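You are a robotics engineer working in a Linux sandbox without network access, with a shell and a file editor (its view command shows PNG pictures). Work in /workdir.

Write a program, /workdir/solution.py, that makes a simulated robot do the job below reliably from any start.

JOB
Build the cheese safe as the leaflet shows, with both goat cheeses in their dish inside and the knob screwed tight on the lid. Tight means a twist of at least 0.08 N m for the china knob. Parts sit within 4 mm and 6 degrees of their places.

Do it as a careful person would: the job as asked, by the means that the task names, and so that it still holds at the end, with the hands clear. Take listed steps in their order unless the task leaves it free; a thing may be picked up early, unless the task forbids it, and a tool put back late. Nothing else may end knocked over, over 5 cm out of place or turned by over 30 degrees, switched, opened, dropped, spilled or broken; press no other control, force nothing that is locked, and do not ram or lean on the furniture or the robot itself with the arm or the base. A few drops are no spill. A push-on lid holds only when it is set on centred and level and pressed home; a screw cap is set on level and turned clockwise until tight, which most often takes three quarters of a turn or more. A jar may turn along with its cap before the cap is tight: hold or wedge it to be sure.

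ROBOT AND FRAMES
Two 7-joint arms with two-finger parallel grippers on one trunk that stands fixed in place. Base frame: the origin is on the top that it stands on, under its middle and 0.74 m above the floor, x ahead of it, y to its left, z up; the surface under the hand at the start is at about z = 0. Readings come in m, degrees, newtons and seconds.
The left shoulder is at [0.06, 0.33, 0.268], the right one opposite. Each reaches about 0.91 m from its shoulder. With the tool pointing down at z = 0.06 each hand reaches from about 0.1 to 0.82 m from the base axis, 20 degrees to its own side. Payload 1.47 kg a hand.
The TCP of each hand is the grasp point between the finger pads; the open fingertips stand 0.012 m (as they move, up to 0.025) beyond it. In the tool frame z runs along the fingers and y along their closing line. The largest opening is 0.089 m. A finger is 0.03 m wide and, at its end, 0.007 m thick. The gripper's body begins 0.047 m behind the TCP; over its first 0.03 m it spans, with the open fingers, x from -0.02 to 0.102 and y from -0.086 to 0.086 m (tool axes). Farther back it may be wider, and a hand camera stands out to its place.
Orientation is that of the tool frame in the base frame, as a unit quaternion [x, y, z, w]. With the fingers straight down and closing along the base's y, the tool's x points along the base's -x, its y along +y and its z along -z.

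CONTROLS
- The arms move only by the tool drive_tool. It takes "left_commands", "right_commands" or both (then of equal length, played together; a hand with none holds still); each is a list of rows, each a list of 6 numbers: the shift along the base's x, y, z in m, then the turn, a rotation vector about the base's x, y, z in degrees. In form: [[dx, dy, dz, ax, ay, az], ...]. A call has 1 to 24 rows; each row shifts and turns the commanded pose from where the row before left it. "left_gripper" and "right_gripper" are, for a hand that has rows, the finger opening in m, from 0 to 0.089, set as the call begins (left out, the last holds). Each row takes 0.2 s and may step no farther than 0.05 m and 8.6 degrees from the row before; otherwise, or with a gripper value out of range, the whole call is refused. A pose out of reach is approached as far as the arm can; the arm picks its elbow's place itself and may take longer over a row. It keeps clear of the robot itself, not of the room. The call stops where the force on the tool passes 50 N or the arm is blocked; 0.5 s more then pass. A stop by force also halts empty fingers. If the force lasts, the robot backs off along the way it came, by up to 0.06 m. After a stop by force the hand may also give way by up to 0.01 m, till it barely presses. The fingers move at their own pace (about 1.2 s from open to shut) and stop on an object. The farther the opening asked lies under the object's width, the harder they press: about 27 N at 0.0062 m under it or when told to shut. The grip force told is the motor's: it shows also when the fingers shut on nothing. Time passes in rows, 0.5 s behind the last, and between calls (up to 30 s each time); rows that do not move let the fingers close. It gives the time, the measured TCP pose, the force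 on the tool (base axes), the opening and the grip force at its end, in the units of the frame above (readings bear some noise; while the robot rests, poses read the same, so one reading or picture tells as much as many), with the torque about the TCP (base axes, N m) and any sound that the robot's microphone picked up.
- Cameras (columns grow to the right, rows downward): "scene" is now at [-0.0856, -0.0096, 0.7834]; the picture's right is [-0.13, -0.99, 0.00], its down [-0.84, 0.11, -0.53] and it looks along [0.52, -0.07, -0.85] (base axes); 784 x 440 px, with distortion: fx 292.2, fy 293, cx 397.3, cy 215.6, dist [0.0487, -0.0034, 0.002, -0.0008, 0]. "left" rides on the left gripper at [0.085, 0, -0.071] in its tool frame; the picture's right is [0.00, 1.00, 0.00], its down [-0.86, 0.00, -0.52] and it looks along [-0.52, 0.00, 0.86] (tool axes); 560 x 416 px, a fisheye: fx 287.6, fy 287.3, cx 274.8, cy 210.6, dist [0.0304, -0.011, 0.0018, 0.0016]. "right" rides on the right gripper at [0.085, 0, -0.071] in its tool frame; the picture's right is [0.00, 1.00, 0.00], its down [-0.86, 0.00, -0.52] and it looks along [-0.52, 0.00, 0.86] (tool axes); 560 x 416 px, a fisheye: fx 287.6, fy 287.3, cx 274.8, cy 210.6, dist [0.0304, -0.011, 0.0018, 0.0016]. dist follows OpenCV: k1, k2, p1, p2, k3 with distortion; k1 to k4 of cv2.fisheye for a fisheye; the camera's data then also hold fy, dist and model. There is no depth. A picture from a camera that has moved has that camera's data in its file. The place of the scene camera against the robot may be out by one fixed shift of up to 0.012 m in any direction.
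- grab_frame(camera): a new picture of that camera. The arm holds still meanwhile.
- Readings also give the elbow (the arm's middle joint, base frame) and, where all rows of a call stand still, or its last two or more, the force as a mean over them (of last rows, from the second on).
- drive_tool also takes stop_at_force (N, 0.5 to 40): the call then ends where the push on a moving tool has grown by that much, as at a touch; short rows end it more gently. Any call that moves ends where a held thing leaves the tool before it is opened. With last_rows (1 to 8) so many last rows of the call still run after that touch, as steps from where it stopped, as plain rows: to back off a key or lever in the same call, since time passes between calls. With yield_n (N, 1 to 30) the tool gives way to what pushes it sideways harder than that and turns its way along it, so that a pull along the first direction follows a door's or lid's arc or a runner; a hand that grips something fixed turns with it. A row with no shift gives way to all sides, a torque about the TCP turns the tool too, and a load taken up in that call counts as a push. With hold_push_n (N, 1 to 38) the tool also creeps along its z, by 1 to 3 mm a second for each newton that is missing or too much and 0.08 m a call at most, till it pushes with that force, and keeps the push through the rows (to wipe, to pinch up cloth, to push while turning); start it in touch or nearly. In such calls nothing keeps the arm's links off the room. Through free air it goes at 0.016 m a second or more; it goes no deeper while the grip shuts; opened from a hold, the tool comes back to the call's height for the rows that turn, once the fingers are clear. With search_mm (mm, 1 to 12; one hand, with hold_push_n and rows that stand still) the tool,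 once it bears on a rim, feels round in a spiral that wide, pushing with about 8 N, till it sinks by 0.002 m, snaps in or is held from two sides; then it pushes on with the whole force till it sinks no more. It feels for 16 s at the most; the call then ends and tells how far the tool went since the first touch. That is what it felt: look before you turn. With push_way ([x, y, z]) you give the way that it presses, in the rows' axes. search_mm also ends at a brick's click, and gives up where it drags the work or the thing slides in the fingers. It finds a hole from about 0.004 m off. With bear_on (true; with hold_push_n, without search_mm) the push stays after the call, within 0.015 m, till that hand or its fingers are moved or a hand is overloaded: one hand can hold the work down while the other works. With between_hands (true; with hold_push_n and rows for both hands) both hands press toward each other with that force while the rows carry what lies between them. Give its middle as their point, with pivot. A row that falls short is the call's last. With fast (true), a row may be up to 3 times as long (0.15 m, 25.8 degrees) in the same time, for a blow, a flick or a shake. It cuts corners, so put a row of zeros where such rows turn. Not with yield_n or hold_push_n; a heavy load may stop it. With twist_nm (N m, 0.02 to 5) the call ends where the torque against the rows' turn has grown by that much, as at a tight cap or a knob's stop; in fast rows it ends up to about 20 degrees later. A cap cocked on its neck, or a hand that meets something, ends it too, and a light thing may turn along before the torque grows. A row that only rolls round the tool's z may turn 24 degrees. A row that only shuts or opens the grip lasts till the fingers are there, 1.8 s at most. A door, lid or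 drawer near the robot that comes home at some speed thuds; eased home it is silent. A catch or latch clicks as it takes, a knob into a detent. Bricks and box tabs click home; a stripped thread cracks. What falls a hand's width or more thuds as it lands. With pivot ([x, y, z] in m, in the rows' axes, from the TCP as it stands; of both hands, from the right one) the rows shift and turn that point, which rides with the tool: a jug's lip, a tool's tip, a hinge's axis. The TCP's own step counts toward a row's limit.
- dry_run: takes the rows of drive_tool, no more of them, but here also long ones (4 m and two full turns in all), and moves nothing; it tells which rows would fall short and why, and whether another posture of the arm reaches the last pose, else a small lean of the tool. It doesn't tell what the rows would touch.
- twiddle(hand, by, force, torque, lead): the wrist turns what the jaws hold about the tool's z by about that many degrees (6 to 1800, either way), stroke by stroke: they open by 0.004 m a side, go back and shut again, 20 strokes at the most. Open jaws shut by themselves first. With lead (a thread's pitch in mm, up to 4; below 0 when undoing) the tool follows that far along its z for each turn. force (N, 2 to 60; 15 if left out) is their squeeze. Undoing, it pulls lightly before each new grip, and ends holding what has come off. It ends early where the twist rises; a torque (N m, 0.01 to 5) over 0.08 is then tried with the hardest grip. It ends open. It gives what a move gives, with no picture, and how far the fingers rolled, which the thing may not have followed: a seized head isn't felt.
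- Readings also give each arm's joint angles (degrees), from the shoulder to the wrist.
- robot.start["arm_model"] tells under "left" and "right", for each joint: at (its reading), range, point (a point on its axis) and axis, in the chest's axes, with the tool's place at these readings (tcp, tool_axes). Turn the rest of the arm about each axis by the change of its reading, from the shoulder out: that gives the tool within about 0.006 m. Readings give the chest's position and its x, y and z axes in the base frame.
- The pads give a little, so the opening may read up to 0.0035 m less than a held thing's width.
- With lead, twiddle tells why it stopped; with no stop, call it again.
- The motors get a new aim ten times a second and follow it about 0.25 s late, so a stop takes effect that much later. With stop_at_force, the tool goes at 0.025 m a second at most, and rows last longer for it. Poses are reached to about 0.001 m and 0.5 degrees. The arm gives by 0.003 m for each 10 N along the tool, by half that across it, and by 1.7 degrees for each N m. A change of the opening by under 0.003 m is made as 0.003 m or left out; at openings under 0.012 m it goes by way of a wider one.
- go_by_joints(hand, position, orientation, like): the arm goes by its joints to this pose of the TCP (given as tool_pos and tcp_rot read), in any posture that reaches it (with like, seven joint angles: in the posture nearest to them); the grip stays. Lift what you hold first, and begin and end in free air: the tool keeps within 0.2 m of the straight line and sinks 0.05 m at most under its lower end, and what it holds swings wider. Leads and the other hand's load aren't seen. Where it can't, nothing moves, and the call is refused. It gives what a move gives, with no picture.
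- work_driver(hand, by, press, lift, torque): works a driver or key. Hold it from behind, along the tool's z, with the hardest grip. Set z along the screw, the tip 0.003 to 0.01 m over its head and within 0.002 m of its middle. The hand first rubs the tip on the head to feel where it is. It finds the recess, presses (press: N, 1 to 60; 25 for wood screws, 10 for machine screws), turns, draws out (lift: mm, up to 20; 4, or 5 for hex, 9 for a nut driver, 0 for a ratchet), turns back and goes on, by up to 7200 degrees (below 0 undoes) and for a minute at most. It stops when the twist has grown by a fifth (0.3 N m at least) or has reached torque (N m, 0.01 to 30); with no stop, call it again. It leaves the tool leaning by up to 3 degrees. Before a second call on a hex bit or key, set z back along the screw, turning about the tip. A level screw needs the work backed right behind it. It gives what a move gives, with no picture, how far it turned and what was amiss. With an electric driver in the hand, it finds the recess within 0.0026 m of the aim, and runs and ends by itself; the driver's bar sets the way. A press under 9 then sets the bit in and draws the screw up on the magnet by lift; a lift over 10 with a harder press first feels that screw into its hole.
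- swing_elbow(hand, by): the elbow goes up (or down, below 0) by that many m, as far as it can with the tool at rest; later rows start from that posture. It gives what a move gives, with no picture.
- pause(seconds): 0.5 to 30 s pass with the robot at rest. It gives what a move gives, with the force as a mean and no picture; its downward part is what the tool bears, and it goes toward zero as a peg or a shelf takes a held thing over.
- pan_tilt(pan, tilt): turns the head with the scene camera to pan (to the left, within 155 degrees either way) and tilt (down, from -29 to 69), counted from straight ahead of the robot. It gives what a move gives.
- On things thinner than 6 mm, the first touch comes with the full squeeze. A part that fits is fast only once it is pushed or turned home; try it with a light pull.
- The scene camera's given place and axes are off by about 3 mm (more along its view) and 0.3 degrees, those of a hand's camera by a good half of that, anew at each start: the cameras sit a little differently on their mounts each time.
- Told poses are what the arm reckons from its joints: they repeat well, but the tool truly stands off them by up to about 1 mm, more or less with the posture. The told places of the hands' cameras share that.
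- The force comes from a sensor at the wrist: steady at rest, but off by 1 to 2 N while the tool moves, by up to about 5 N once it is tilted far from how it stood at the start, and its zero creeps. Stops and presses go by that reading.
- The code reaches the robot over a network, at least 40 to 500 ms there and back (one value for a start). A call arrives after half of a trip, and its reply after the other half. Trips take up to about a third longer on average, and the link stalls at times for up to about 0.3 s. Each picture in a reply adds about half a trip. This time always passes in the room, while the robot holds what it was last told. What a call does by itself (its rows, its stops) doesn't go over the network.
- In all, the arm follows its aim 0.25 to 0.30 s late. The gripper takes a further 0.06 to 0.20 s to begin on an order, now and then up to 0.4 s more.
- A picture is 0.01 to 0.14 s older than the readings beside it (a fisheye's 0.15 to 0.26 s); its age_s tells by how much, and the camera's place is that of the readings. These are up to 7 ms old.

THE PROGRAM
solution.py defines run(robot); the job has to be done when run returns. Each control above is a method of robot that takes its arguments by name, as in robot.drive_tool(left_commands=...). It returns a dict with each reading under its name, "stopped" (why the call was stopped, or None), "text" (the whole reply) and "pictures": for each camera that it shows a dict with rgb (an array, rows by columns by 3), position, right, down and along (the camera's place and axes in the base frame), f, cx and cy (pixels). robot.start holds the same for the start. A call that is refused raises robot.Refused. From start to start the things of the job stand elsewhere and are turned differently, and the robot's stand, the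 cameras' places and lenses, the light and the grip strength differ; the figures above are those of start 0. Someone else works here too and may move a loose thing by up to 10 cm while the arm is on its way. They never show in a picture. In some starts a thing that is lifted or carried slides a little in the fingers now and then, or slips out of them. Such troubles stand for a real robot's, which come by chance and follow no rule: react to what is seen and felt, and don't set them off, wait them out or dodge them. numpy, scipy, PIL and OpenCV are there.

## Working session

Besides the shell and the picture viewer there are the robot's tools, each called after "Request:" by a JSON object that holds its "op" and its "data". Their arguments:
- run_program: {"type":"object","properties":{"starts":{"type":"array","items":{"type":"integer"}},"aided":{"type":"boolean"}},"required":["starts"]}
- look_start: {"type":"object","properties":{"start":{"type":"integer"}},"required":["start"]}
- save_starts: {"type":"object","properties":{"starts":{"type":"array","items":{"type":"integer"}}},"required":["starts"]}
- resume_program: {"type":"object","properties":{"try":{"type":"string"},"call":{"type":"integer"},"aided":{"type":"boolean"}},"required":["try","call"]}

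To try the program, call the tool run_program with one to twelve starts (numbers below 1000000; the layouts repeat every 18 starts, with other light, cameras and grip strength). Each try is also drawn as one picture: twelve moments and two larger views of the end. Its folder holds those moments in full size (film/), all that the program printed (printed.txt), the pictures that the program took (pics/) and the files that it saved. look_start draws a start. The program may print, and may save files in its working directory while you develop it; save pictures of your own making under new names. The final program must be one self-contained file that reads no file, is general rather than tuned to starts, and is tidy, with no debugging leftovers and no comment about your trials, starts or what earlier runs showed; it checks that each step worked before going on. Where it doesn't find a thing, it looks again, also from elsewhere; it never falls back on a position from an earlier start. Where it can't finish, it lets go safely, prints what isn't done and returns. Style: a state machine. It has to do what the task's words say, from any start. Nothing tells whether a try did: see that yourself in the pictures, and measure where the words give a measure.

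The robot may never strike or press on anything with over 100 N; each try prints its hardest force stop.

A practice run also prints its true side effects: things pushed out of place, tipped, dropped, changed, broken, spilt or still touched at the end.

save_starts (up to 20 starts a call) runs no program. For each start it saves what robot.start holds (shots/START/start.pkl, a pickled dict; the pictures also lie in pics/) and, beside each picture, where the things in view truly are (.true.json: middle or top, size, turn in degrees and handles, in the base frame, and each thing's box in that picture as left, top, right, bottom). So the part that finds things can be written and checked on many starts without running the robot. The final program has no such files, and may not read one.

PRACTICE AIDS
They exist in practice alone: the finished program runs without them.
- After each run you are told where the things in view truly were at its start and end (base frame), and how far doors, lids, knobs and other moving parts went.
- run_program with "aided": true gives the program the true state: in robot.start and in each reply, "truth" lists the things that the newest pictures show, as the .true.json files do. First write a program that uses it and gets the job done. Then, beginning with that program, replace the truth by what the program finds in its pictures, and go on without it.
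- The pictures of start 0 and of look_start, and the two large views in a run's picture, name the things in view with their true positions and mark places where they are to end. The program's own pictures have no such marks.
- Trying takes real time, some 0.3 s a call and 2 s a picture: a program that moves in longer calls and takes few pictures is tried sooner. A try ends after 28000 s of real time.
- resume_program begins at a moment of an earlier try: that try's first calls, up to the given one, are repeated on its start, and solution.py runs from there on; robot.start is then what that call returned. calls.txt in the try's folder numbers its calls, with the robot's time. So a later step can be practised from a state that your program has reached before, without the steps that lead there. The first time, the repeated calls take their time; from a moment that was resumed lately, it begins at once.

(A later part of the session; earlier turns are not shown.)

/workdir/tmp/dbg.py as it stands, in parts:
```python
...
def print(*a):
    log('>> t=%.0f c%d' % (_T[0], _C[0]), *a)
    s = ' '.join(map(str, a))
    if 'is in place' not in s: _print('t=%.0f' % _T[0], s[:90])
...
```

Request:
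{"op": "run_program", "data": {"starts": [164,147,148,150,151,152,153,157]}}

```text
start 164: the program ran to its end; ended at 1318 s after 855 calls; force stops 0; side effects: none; picture: runs/049_start164/film.png
truly, at the start (base frame, m): cheese safe base middle [0.391, 0.002, 0.013], turned 0.0 degrees; grooved post middle [0.275, 0.39, 0.068], turned -90.0 degrees; grooved post middle [0.275, 0.33, 0.068], turned 0.0 degrees; grooved post middle [0.275, 0.27, 0.068], turned -90.0 degrees; grooved post middle [0.275, 0.21, 0.068], turned 0.0 degrees; long gauze panel middle [0.505, 0.355, 0.057], turned -90.0 degrees; long gauze panel middle [0.405, 0.355, 0.057], turned -90.0 degrees; short gauze panel middle [0.455, 0.225, 0.057], turned -90.0 degrees; short gauze panel middle [0.35, 0.225, 0.057], turned -90.0 degrees; blue stoneware dish middle [0.332, -0.198, 0.018], turned -90.0 degrees; goat cheese middle [0.346, -0.303, 0.027], turned 127.0 degrees; goat cheese middle [0.242, -0.38, 0.027], turned 88.0 degrees; cheese safe lid middle [0.468, -0.26, 0.036], turned -90.0 degrees; china knob middle [0.133, -0.191, 0.016], turned 114.0 degrees; lid board middle [0.39, -0.26, 0.011], turned -90.0 degrees; panel board middle [0.39, 0.3, 0.015], turned -90.0 degrees
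truly, at the end (base frame, m): cheese safe base middle [0.391, 0.001, 0.013], turned 0.0 degrees; grooved post middle [0.466, 0.058, 0.064], turned 180.0 degrees; grooved post middle [0.466, -0.054, 0.064], turned 90.0 degrees; grooved post middle [0.316, 0.057, 0.064], turned -90.0 degrees; grooved post middle [0.315, -0.054, 0.064], turned 0.0 degrees; long gauze panel middle [0.391, -0.054, 0.073], turned -180.0 degrees; long gauze panel middle [0.392, 0.058, 0.073], turned -179.0 degrees; short gauze panel middle [0.466, 0.001, 0.073], turned -90.0 degrees; short gauze panel middle [0.316, 0.002, 0.073], turned -90.0 degrees; blue stoneware dish middle [0.392, 0.002, 0.029], turned -180.0 degrees; goat cheese middle [0.365, 0.004, 0.047], turned -172.0 degrees; goat cheese middle [0.422, 0.004, 0.047], turned 117.0 degrees; cheese safe lid middle [0.391, 0.001, 0.128], turned -2.0 degrees; china knob middle [0.391, 0.001, 0.146], turned 113.0 degrees
The dish is in place.
The cheese is in place.
APPROACH: the right hand did not get where it was sent
The cheese is in place.
The post is in place.
The post is in place.
The post is in place.
The post is in place.
The long panel is in place.
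The long panel is in place.
The short panel is in place.
The short panel is in place.
The lid is in place.
The knob is set down.
The knob is in place.
The cheese safe is built.

start 147: the program ran to its end; ended at 1212 s after 757 calls; force stops 0; side effects: none; picture: runs/049_start147/film.png
truly, at the start (base frame, m): cheese safe base middle [0.379, 0.034, 0.013], turned 35.0 degrees; grooved post middle [0.275, 0.44, 0.068], turned -90.0 degrees; grooved post middle [0.275, 0.38, 0.068], turned 0.0 degrees; grooved post middle [0.275, 0.32, 0.068], turned -90.0 degrees; grooved post middle [0.275, 0.26, 0.068], turned 0.0 degrees; long gauze panel middle [0.505, 0.405, 0.057], turned -90.0 degrees; long gauze panel middle [0.405, 0.405, 0.057], turned -90.0 degrees; short gauze panel middle [0.455, 0.275, 0.057], turned -90.0 degrees; short gauze panel middle [0.35, 0.275, 0.057], turned -90.0 degrees; blue stoneware dish middle [0.321, -0.147, 0.018], turned -14.0 degrees; goat cheese middle [0.302, -0.242, 0.027], turned 63.0 degrees; goat cheese middle [0.171, -0.267, 0.017], turned 36.0 degrees; cheese safe lid middle [0.47, -0.244, 0.036], turned -92.0 degrees; china knob middle [0.171, -0.083, 0.016], turned -132.0 degrees; panel board middle [0.39, 0.35, 0.015], turned -90.0 degrees; lid board middle [0.392, -0.242, 0.011], turned -92.0 degrees
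truly, at the end (base frame, m): cheese safe base middle [0.379, 0.033, 0.013], turned 35.0 degrees; grooved post middle [0.473, 0.033, 0.064], turned 126.0 degrees; grooved post middle [0.409, 0.122, 0.064], turned -144.0 degrees; grooved post middle [0.286, 0.034, 0.064], turned -54.0 degrees; grooved post middle [0.35, -0.055, 0.064], turned 35.0 degrees; long gauze panel middle [0.411, -0.012, 0.073], turned -145.0 degrees; long gauze panel middle [0.348, 0.079, 0.073], turned -145.0 degrees; short gauze panel middle [0.441, 0.077, 0.073], turned -55.0 degrees; short gauze panel middle [0.318, -0.01, 0.073], turned -55.0 degrees; blue stoneware dish middle [0.378, 0.034, 0.029], turned 35.0 degrees; goat cheese middle [0.354, 0.019, 0.047], turned 69.0 degrees; goat cheese middle [0.399, 0.05, 0.047], turned 41.0 degrees; cheese safe lid middle [0.38, 0.034, 0.128], turned -146.0 degrees; china knob middle [0.38, 0.034, 0.146], turned -156.0 degrees
The dish is in place.
The cheese is in place.
The cheese is in place.
The post is in place.
The post is in place.
The post is in place.
The post is in place.
The long panel is in place.
The long panel is in place.
The short panel is in place.
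The short panel is in place.
The lid is in place.
The knob is in place.
The cheese safe is built.

start 148: the program ran to its end; ended at 1479 s after 879 calls; force stops 0; side effects: none; picture: runs/049_start148/film.png
truly, at the start (base frame, m): cheese safe base middle [0.278, -0.078, 0.013], turned -158.0 degrees; grooved post middle [0.175, 0.29, 0.068], turned -90.0 degrees; grooved post middle [0.175, 0.23, 0.068], turned 0.0 degrees; grooved post middle [0.175, 0.17, 0.068], turned -90.0 degrees; grooved post middle [0.175, 0.11, 0.068], turned 0.0 degrees; long gauze panel middle [0.405, 0.255, 0.057], turned -90.0 degrees; long gauze panel middle [0.305, 0.255, 0.057], turned -90.0 degrees; short gauze panel middle [0.355, 0.125, 0.057], turned -90.0 degrees; short gauze panel middle [0.25, 0.125, 0.057], turned -90.0 degrees; blue stoneware dish middle [0.194, -0.263, 0.018], turned 158.0 degrees; goat cheese middle [0.236, -0.386, 0.027], turned 46.0 degrees; goat cheese middle [0.098, -0.437, 0.017], turned 81.0 degrees; cheese safe lid middle [0.368, -0.36, 0.036], turned -90.0 degrees; china knob middle [0.083, -0.21, 0.016], turned 2.0 degrees; cheese safe leaflet middle [0.571, -0.45, 0.133], turned -91.0 degrees; lid board middle [0.29, -0.36, 0.011], turned -90.0 degrees
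truly, at the end (base frame, m): cheese safe base middle [0.278, -0.079, 0.013], turned -158.0 degrees; grooved post middle [0.328, 0.001, 0.064], turned -158.0 degrees; grooved post middle [0.369, -0.104, 0.064], turned 112.0 degrees; grooved post middle [0.188, -0.055, 0.064], turned -68.0 degrees; grooved post middle [0.229, -0.159, 0.064], turned 22.0 degrees; long gauze panel middle [0.298, -0.132, 0.073], turned 21.0 degrees; long gauze panel middle [0.258, -0.026, 0.073], turned 21.0 degrees; short gauze panel middle [0.349, -0.052, 0.073], turned -69.0 degrees; short gauze panel middle [0.208, -0.106, 0.073], turned -69.0 degrees; blue stoneware dish middle [0.278, -0.078, 0.029], turned -158.0 degrees; goat cheese middle [0.252, -0.087, 0.047], turned 129.0 degrees; goat cheese middle [0.304, -0.067, 0.047], turned -171.0 degrees; cheese safe lid middle [0.279, -0.079, 0.129], turned 19.0 degrees; china knob middle [0.279, -0.079, 0.146], turned -34.0 degrees
The dish is in place.
GRASP: stopped in row 5 (right hand): the held thing left the tool; the commanded pose is now the measured one
The cheese is in place.
The cheese is in place.
The post is in place.
The post is in place.
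The post is in place.
The post is in place.
The long panel is in place.
The long panel is in place.
The short panel is in place.
The short panel is in place.
The lid is in place.
The knob is set down.
The knob is in place.
The cheese safe is built.

start 150: the program ran to its end; ended at 2540 s after 1355 calls; force stops 0; side effects: none; picture: runs/049_start150/film.png
truly, at the start (base frame, m): cheese safe base middle [0.246, -0.068, 0.013], turned -85.0 degrees; grooved post middle [0.227, 0.29, 0.068], turned -90.0 degrees; grooved post middle [0.228, 0.23, 0.068], turned 0.0 degrees; grooved post middle [0.228, 0.17, 0.068], turned -90.0 degrees; grooved post middle [0.228, 0.11, 0.068], turned 0.0 degrees; long gauze panel middle [0.457, 0.256, 0.057], turned -90.0 degrees; long gauze panel middle [0.357, 0.256, 0.057], turned -90.0 degrees; short gauze panel middle [0.408, 0.126, 0.057], turned -90.0 degrees; short gauze panel middle [0.303, 0.126, 0.057], turned -90.0 degrees; blue stoneware dish middle [0.299, -0.299, 0.018], turned -88.0 degrees; goat cheese middle [0.306, -0.481, 0.027], turned -60.0 degrees; goat cheese middle [0.151, -0.457, 0.017], turned -69.0 degrees; cheese safe lid middle [0.436, -0.357, 0.036], turned -88.0 degrees; china knob middle [0.209, -0.273, 0.026], turned -126.0 degrees; small red t-shirt middle [0.611, -0.071, 0.032], its own corners (two of the hem, then the upper outer ends) [[0.526, -0.086, 0.002], [0.603, -0.067, 0.001], [0.659, -0.169, 0.001], [0.554, 0.003, 0.001]], the middle of its top edge [0.701, -0.099, 0.002], 21% lying open; panel board middle [0.343, 0.201, 0.015], turned -90.0 degrees
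truly, at the end (base frame, m): cheese safe base middle [0.246, -0.068, 0.013], turned -85.0 degrees; grooved post middle [0.294, 0.012, 0.064], turned -174.0 degrees; grooved post middle [0.198, -0.148, 0.064], turned 5.0 degrees; grooved post middle [0.184, 0.002, 0.064], turned -85.0 degrees; grooved post middle [0.308, -0.138, 0.064], turned 95.0 degrees; long gauze panel middle [0.301, -0.063, 0.073], turned -85.0 degrees; long gauze panel middle [0.191, -0.073, 0.073], turned -84.0 degrees; short gauze panel middle [0.24, 0.007, 0.073], turned 5.0 degrees; short gauze panel middle [0.252, -0.143, 0.073], turned -175.0 degrees; blue stoneware dish middle [0.247, -0.068, 0.029], turned -85.0 degrees; goat cheese middle [0.251, -0.096, 0.047], turned 36.0 degrees; goat cheese middle [0.246, -0.04, 0.047], turned 56.0 degrees; cheese safe lid middle [0.247, -0.067, 0.128], turned -86.0 degrees; china knob middle [0.247, -0.067, 0.146], turned -91.0 degrees
The dish is in place.
The cheese is in place.
The cheese is in place.
GRASP: stopped in row 8 (left hand): the held thing left the tool; the commanded pose is now the measured one
APPROACH: the post is not where it was
APPROACH: the post is not where it was
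APPROACH: the post is not where it was
APPROACH: the post is not where it was
The post is in place.
The post is in place.
The post is in place.
CHOOSE: a post is not in sight
CHOOSE: a post is not in sight
The post is in place.
The long panel is in place.
The long panel is in place.
APPROACH: the short panel is not where it was
The short panel is in place.
The short panel is in place.
The lid is in place.
The knob is set down.
The knob is in place.
The cheese safe is built.

start 151: the program ran to its end; ended at 1560 s after 860 calls; force stops 0; side effects: none; picture: runs/049_start151/film.png
truly, at the start (base frame, m): cheese safe base middle [0.242, -0.024, 0.013], turned 146.0 degrees; grooved post middle [0.225, 0.34, 0.068], turned -90.0 degrees; grooved post middle [0.225, 0.28, 0.068], turned 0.0 degrees; grooved post middle [0.225, 0.22, 0.068], turned -90.0 degrees; grooved post middle [0.225, 0.16, 0.068], turned 0.0 degrees; long gauze panel middle [0.455, 0.305, 0.057], turned -90.0 degrees; long gauze panel middle [0.355, 0.305, 0.057], turned -90.0 degrees; short gauze panel middle [0.405, 0.175, 0.057], turned -90.0 degrees; short gauze panel middle [0.3, 0.175, 0.057], turned -90.0 degrees; blue stoneware dish middle [0.273, -0.244, 0.018], turned -88.0 degrees; goat cheese middle [0.289, -0.393, 0.027], turned 30.0 degrees; goat cheese middle [0.156, -0.408, 0.017], turned -36.0 degrees; cheese safe lid middle [0.411, -0.302, 0.036], turned -88.0 degrees; china knob middle [0.096, -0.234, 0.016], turned 25.0 degrees; panel board middle [0.34, 0.25, 0.015], turned -90.0 degrees; small red t-shirt middle [0.611, -0.021, 0.032], its own corners (two of the hem, then the upper outer ends) [[0.526, -0.036, 0.002], [0.603, -0.017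, 0.001], [0.659, -0.119, 0.001], [0.554, 0.053, 0.001]], the middle of its top edge [0.701, -0.049, 0.002], 21% lying open
truly, at the end (base frame, m): cheese safe base middle [0.242, -0.024, 0.013], turned 146.0 degrees; grooved post middle [0.336, -0.019, 0.064], turned 146.0 degrees; grooved post middle [0.274, -0.112, 0.064], turned 56.0 degrees; grooved post middle [0.211, 0.065, 0.064], turned -124.0 degrees; grooved post middle [0.149, -0.028, 0.064], turned -34.0 degrees; long gauze panel middle [0.211, -0.07, 0.073], turned -34.0 degrees; long gauze panel middle [0.274, 0.023, 0.073], turned -34.0 degrees; short gauze panel middle [0.304, -0.066, 0.073], turned -124.0 degrees; short gauze panel middle [0.18, 0.018, 0.073], turned -124.0 degrees; blue stoneware dish middle [0.243, -0.024, 0.029], turned -34.0 degrees; goat cheese middle [0.268, -0.041, 0.047], turned 116.0 degrees; goat cheese middle [0.221, -0.006, 0.047], turned 110.0 degrees; cheese safe lid middle [0.242, -0.024, 0.128], turned -32.0 degrees; china knob middle [0.242, -0.024, 0.146], turned 168.0 degrees
The dish is in place.
The cheese is in place.
The cheese is in place.
The post is in place.
The post is in place.
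The post is in place.
CARRY: stopped in row 10 (left hand): the held thing left the tool; the commanded pose is now the measured one
The post is in place.
The long panel is in place.
The long panel is in place.
The short panel is in place.
The short panel is in place.
The lid is in place.
The knob is set down.
The knob is in place.
The cheese safe is built.

start 152: the program ran to its end; ended at 3779 s after 2296 calls; force stops 0; side effects: none; picture: runs/049_start152/film.png
truly, at the start (base frame, m): cheese safe base middle [0.309, 0.02, 0.013], turned 80.0 degrees; grooved post middle [0.275, 0.39, 0.068], turned -90.0 degrees; grooved post middle [0.275, 0.33, 0.068], turned 0.0 degrees; grooved post middle [0.275, 0.27, 0.068], turned -90.0 degrees; grooved post middle [0.275, 0.21, 0.068], turned 0.0 degrees; long gauze panel middle [0.505, 0.355, 0.057], turned -90.0 degrees; long gauze panel middle [0.405, 0.355, 0.057], turned -90.0 degrees; short gauze panel middle [0.455, 0.225, 0.057], turned -90.0 degrees; short gauze panel middle [0.35, 0.225, 0.057], turned -90.0 degrees; blue stoneware dish middle [0.294, -0.193, 0.018], turned -113.0 degrees; goat cheese middle [0.346, -0.403, 0.023], turned -121.0 degrees; goat cheese middle [0.179, -0.333, 0.017], turned 63.0 degrees; cheese safe lid middle [0.472, -0.254, 0.036], turned -87.0 degrees; china knob middle [0.164, -0.195, 0.016], turned -157.0 degrees; panel board middle [0.39, 0.3, 0.015], turned -90.0 degrees; lid board middle [0.394, -0.258, 0.011], turned -87.0 degrees
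truly, at the end (base frame, m): cheese safe base middle [0.31, 0.021, 0.013], turned 80.0 degrees; grooved post middle [0.378, 0.087, 0.064], turned 170.0 degrees; grooved post middle [0.351, -0.062, 0.064], turned 80.0 degrees; grooved post middle [0.27, 0.106, 0.064], turned -100.0 degrees; grooved post middle [0.243, -0.044, 0.064], turned -10.0 degrees; long gauze panel middle [0.365, 0.013, 0.073], turned 80.0 degrees; long gauze panel middle [0.256, 0.032, 0.073], turned 80.0 degrees; short gauze panel middle [0.298, -0.053, 0.073], turned -10.0 degrees; short gauze panel middle [0.324, 0.097, 0.073], turned -10.0 degrees; blue stoneware dish middle [0.31, 0.021, 0.029], turned -100.0 degrees; goat cheese middle [0.306, -0.009, 0.047], turned -41.0 degrees; goat cheese middle [0.316, 0.047, 0.047], turned 113.0 degrees; cheese safe lid middle [0.313, 0.026, 0.128], turned -100.0 degrees; china knob middle [0.309, 0.009, 0.144], turned 165.0 degrees
The dish is in place.
The cheese is in place.
The cheese is in place.
The post is in place.
The post is in place.
CARRY: stopped in row 14 (left hand): the held thing left the tool; the commanded pose is now the measured one
The post is in place.
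The post is in place.
The long panel is in place.
The long panel is in place.
The short panel is in place.
The short panel is in place.
The lid is in place.
The knob is set down.
SCREW: the left hand did not get where it was sent
APPROACH: the knob is not where it was
APPROACH: the knob is not where it was
APPROACH: the knob is not where it was
APPROACH: the knob is not where it was
APPROACH: the knob is not where it was
APPROACH: the knob is not where it was
APPROACH: the knob is not where it was
APPROACH: the knob is not where it was
APPROACH: the knob is not where it was
APPROACH: the knob is not where it was
APPROACH: the knob is not where it was
APPROACH: the knob is not where it was
APPROACH: the knob is not where it was
APPROACH: the knob is not where it was
APPROACH: the knob is not where it was
APPROACH: the knob is not where it was
APPROACH: the knob is not where it was
APPROACH: the knob is not where it was
APPROACH: the knob is not where it was
Not done: knob not in place, knob not screwed tight

start 153: the program ran to its end; ended at 1475 s after 922 calls; force stops 0; side effects: none; picture: runs/049_start153/film.png
truly, at the start (base frame, m): cheese safe base middle [0.255, -0.081, 0.013], turned 57.0 degrees; grooved post middle [0.175, 0.29, 0.068], turned -90.0 degrees; grooved post middle [0.175, 0.23, 0.068], turned 0.0 degrees; grooved post middle [0.175, 0.17, 0.068], turned -90.0 degrees; grooved post middle [0.175, 0.11, 0.068], turned 0.0 degrees; long gauze panel middle [0.405, 0.255, 0.057], turned -90.0 degrees; long gauze panel middle [0.305, 0.255, 0.057], turned -90.0 degrees; short gauze panel middle [0.355, 0.125, 0.057], turned -90.0 degrees; short gauze panel middle [0.25, 0.125, 0.057], turned -90.0 degrees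; blue stoneware dish middle [0.232, -0.298, 0.018], turned -90.0 degrees; goat cheese middle [0.235, -0.412, 0.027], turned -90.0 degrees; goat cheese middle [0.168, -0.455, 0.027], turned -90.0 degrees; cheese safe lid middle [0.368, -0.36, 0.036], turned -90.0 degrees; china knob middle [0.065, -0.212, 0.016], turned -157.0 degrees; lid board middle [0.29, -0.36, 0.011], turned -90.0 degrees; cheese safe leaflet middle [0.575, -0.448, 0.133], turned -91.0 degrees
truly, at the end (base frame, m): cheese safe base middle [0.256, -0.081, 0.013], turned 57.0 degrees; grooved post middle [0.344, -0.049, 0.064], turned 147.0 degrees; grooved post middle [0.261, -0.175, 0.064], turned 56.0 degrees; grooved post middle [0.25, 0.013, 0.064], turned -124.0 degrees; grooved post middle [0.167, -0.112, 0.064], turned -33.0 degrees; long gauze panel middle [0.302, -0.112, 0.073], turned -124.0 degrees; long gauze panel middle [0.209, -0.049, 0.073], turned -124.0 degrees; short gauze panel middle [0.213, -0.143, 0.073], turned -34.0 degrees; short gauze panel middle [0.298, -0.018, 0.073], turned -34.0 degrees; blue stoneware dish middle [0.256, -0.081, 0.029], turned -123.0 degrees; goat cheese middle [0.241, -0.104, 0.047], turned -4.0 degrees; goat cheese middle [0.271, -0.059, 0.047], turned 27.0 degrees; cheese safe lid middle [0.255, -0.081, 0.129], turned 53.0 degrees; china knob middle [0.255, -0.081, 0.146], turned 167.0 degrees
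The dish is in place.
The cheese is in place.
The cheese is in place.
APPROACH: the right hand did not get where it was sent
The post is in place.
The post is in place.
The post is in place.
The post is in place.
The long panel is in place.
The long panel is in place.
The short panel is in place.
The short panel is in place.
APPROACH: the hand touched something on its way to the lid
The lid is in place.
The knob is set down.
The knob is in place.
The cheese safe is built.

start 157: the program ran to its end; ended at 1220 s after 752 calls; force stops 0; side effects: none; picture: runs/049_start157/film.png
truly, at the start (base frame, m): cheese safe base middle [0.36, 0.017, 0.013], turned -179.0 degrees; grooved post middle [0.275, 0.34, 0.068], turned -90.0 degrees; grooved post middle [0.275, 0.28, 0.068], turned 0.0 degrees; grooved post middle [0.275, 0.22, 0.068], turned -90.0 degrees; grooved post middle [0.275, 0.16, 0.068], turned 0.0 degrees; long gauze panel middle [0.505, 0.305, 0.057], turned -90.0 degrees; long gauze panel middle [0.405, 0.305, 0.057], turned -90.0 degrees; short gauze panel middle [0.455, 0.175, 0.057], turned -90.0 degrees; short gauze panel middle [0.35, 0.175, 0.057], turned -90.0 degrees; blue stoneware dish middle [0.292, -0.263, 0.018], turned 102.0 degrees; goat cheese middle [0.348, -0.399, 0.027], turned -169.0 degrees; goat cheese middle [0.218, -0.423, 0.022], turned -7.0 degrees; cheese safe lid middle [0.468, -0.31, 0.036], turned -90.0 degrees; china knob middle [0.194, -0.166, 0.016], turned 95.0 degrees; lid board middle [0.39, -0.31, 0.011], turned -90.0 degrees; cheese safe leaflet middle [0.667, -0.375, 0.133], turned -91.0 degrees
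truly, at the end (base frame, m): cheese safe base middle [0.361, 0.017, 0.013], turned -179.0 degrees; grooved post middle [0.435, 0.072, 0.064], turned -179.0 degrees; grooved post middle [0.437, -0.037, 0.064], turned 91.0 degrees; grooved post middle [0.286, -0.039, 0.064], turned 1.0 degrees; grooved post middle [0.284, 0.071, 0.064], turned -89.0 degrees; long gauze panel middle [0.361, -0.039, 0.073], turned 1.0 degrees; long gauze panel middle [0.36, 0.072, 0.073], turned 0.0 degrees; short gauze panel middle [0.436, 0.017, 0.073], turned -89.0 degrees; short gauze panel middle [0.285, 0.016, 0.073], turned -89.0 degrees; blue stoneware dish middle [0.361, 0.016, 0.029], turned 1.0 degrees; goat cheese middle [0.333, 0.015, 0.047], turned -108.0 degrees; goat cheese middle [0.389, 0.014, 0.047], turned 28.0 degrees; cheese safe lid middle [0.361, 0.016, 0.128], turned 0.0 degrees; china knob middle [0.361, 0.016, 0.146], turned 95.0 degrees
The dish is in place.
The cheese is in place.
The cheese is in place.
The post is in place.
The post is in place.
The post is in place.
The post is in place.
The long panel is in place.
The long panel is in place.
The short panel is in place.
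The short panel is in place.
The lid is in place.
The knob is in place.
The cheese safe is built.
```

```bash
cd /workdir; grep -n twiddle runs/049_start152/calls.txt; n=$(grep -n twiddle runs/049_start152/calls.txt | head -1 | cut -d: -f1); sed -n "$((n-32)),$((n+22))p" runs/049_start152/calls.txt | tr '\n' ';'; echo; python - <<'E'
import glob,json,re
from PIL import Image, ImageDraw
d='runs/049_start152'
L=[l.split() for l in open(d+'/calls.txt')]
first=next(i for i,l in enumerate(L) if 'twiddle' in l[-1])
k=sum('grab_frame' in l[-1] for l in L[:first])
F=sorted(glob.glob(d+'/pics/*.png'),key=lambda f:int(re.findall(r'(\d+)_',f.split('/')[-1])[0]))
print(len(F),sum('grab_frame' in l[-1] for l in L),k)
off=len(F)-sum('grab_frame' in l[-1] for l in L)
sel=[F[off+i] for i in (k-2,k-1,k+12,k+25)]
M=Image.new('RGB',(1120,832))
for i,f in enumerate(sel):
    im=Image.open(f).convert('RGB').resize((560,416)); ImageDraw.Draw(im).text((5,5),f.split('/')[-1],fill='yellow'); M.paste(im,(560*(i%2),416*(i//2)))
M.save('tmp/m152.png')
E
```

```text
892:892 1240.7 s twiddle
896:896 1246.3 s twiddle
900:900 1252.7 s twiddle
860 1188.5 s grab_frame;861 1188.7 s dry_run;862 1190.7 s drive_tool;863 1190.7 s grab_frame;864 1191.7 s drive_tool;865 1193.5 s drive_tool;866 1194.5 s drive_tool;867 1195.5 s drive_tool;868 1196.5 s drive_tool;869 1197.5 s drive_tool;870 1198.5 s drive_tool;871 1199.5 s drive_tool;872 1200.2 s drive_tool;873 1201.4 s drive_tool;874 1202.4 s drive_tool;875 1203.4 s drive_tool;876 1204.4 s drive_tool;877 1205.2 s drive_tool;878 1206.6 s drive_tool;879 1207.6 s drive_tool;880 1208.6 s drive_tool;881 1209.6 s drive_tool;882 1210.4 s drive_tool;883 1211.8 s drive_tool;884 1212.8 s drive_tool;885 1213.8 s drive_tool;886 1214.8 s drive_tool;887 1215.6 s drive_tool;888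 1217.0 s drive_tool;889 1218.0 s drive_tool;890 1219.0 s drive_tool;891 1220.0 s drive_tool;892 1240.7 s twiddle;893 1242.1 s drive_tool;894 1243.5 s drive_tool;895 1244.9 s drive_tool;896 1246.3 s twiddle;897 1247.7 s drive_tool;898 1249.1 s drive_tool;899 1250.6 s drive_tool;900 1252.7 s twiddle;901 1254.1 s drive_tool;902 1256.6 s drive_tool;903 1256.7 s dry_run;904 1259.7 s drive_tool;905 1261.3 s drive_tool;906 1261.3 s dry_run;907 1265.9 s drive_tool;908 1267.1 s drive_tool;909 1267.2 s grab_frame;910 1267.3 s dry_run;911 1270.1 s drive_tool;912 1271.3 s drive_tool;913 1271.4 s grab_frame;914 1271.5 s dry_run;
392 389 134
```

View /workdir/tmp/m152.png

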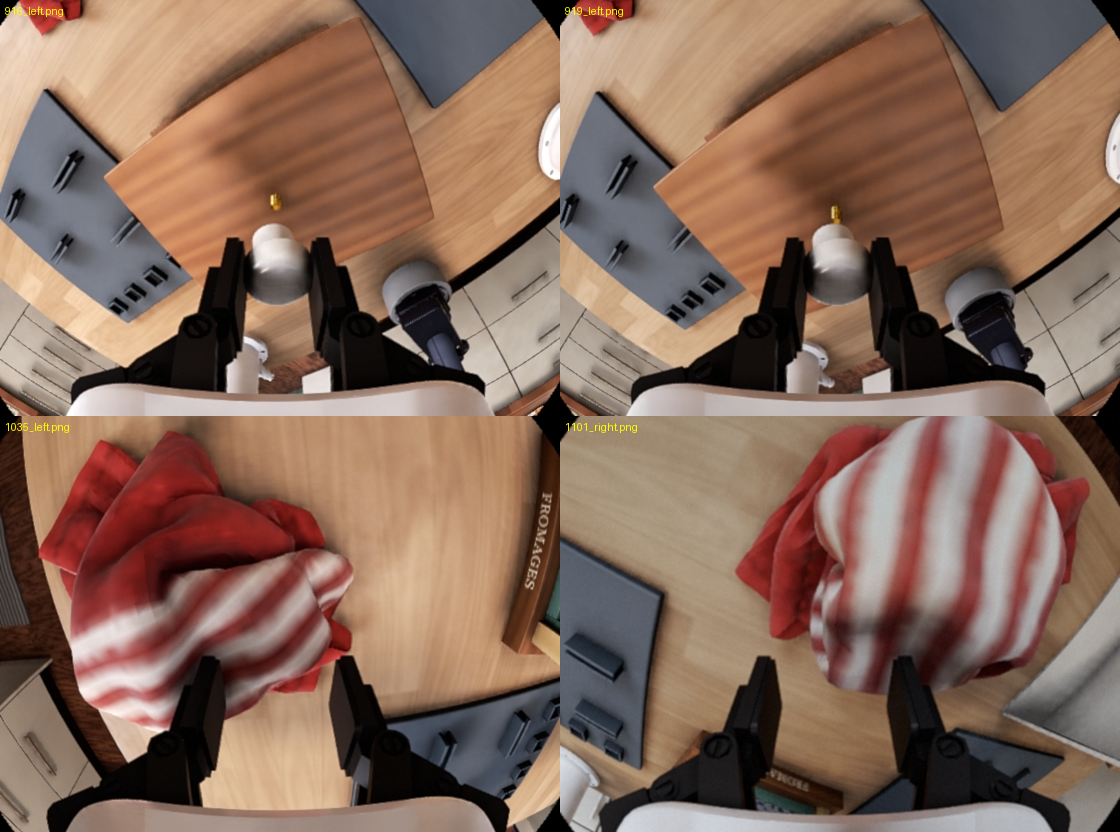

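```bash
cd /workdir; cmp solution.py runs/049_start157/solution.py && echo "solution.py is the one that ran in 049"
python - <<'E'
from PIL import Image, ImageDraw
R=['046_start156','046_start161']+['049_start%d'%n for n in (164,147,148,150,151,152,153,157)]
M=Image.new('RGB',(4*480,3*290))
for i,r in enumerate(R):
    im=Image.open('runs/%s/film.png'%r).convert('RGB').crop((0,610,640,990)).resize((480,285)); ImageDraw.Draw(im).text((5,8),r,fill='cyan'); M.paste(im,(480*(i%4),290*(i//4)))
M.save('tmp/ends.png')
E
```

```text
solution.py is the one that ran in 049
```

View /workdir/tmp/ends.png

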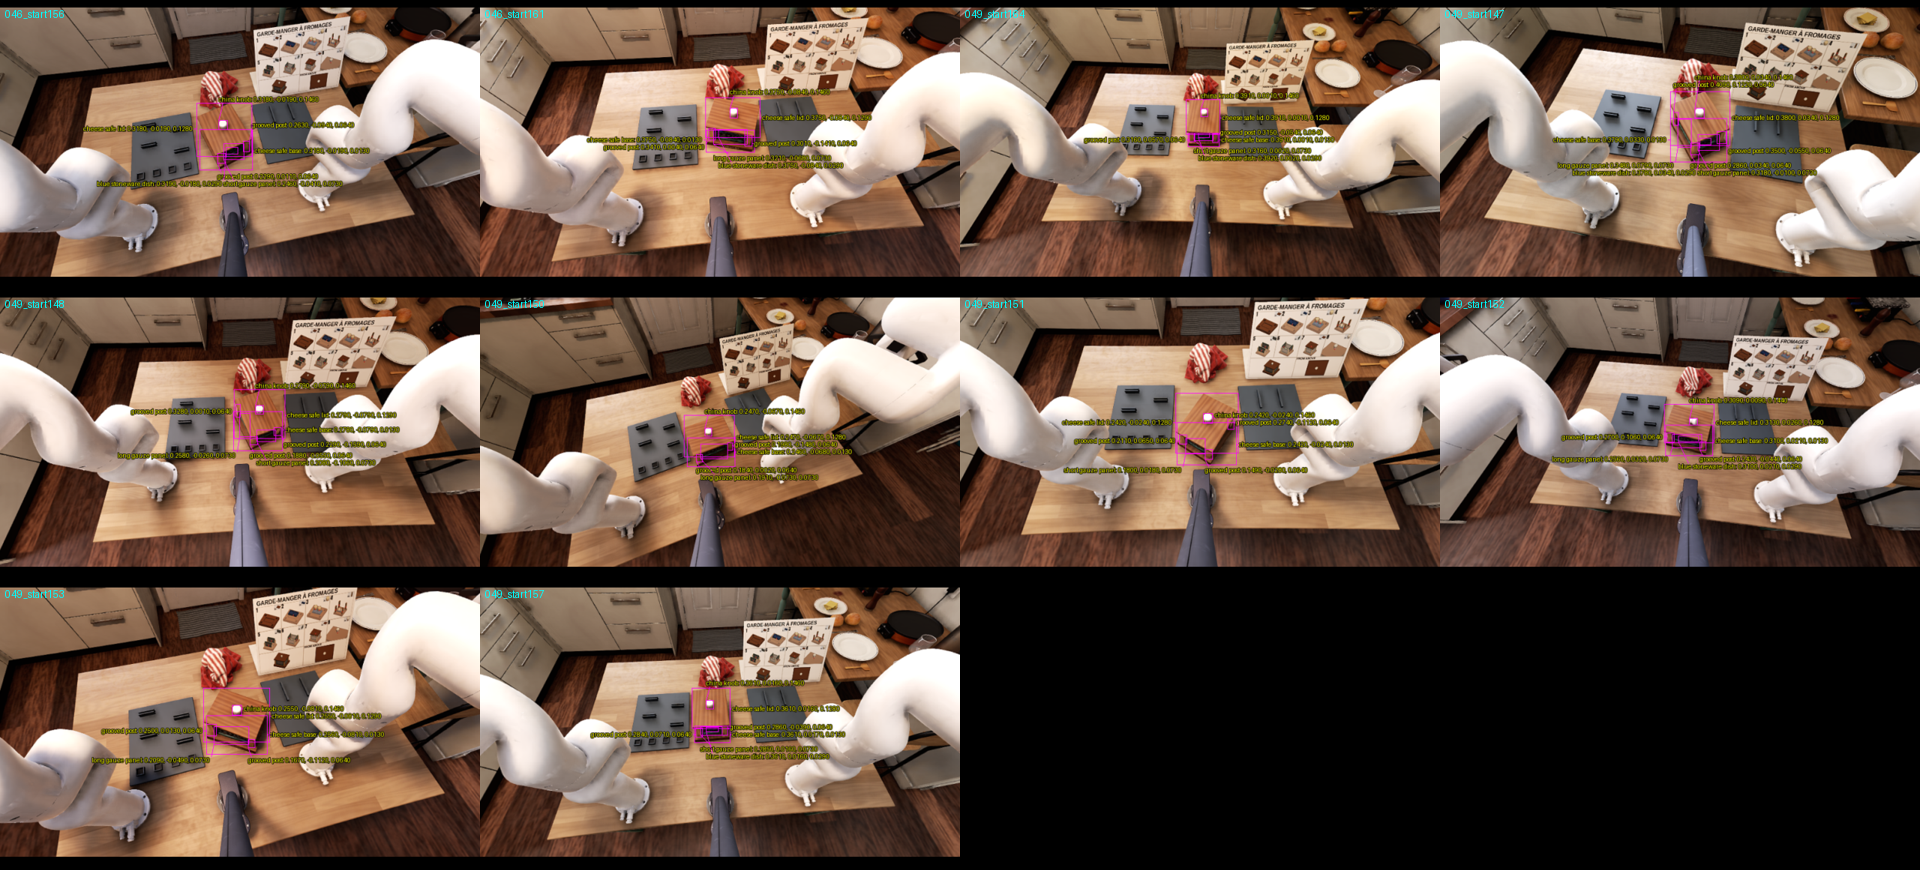

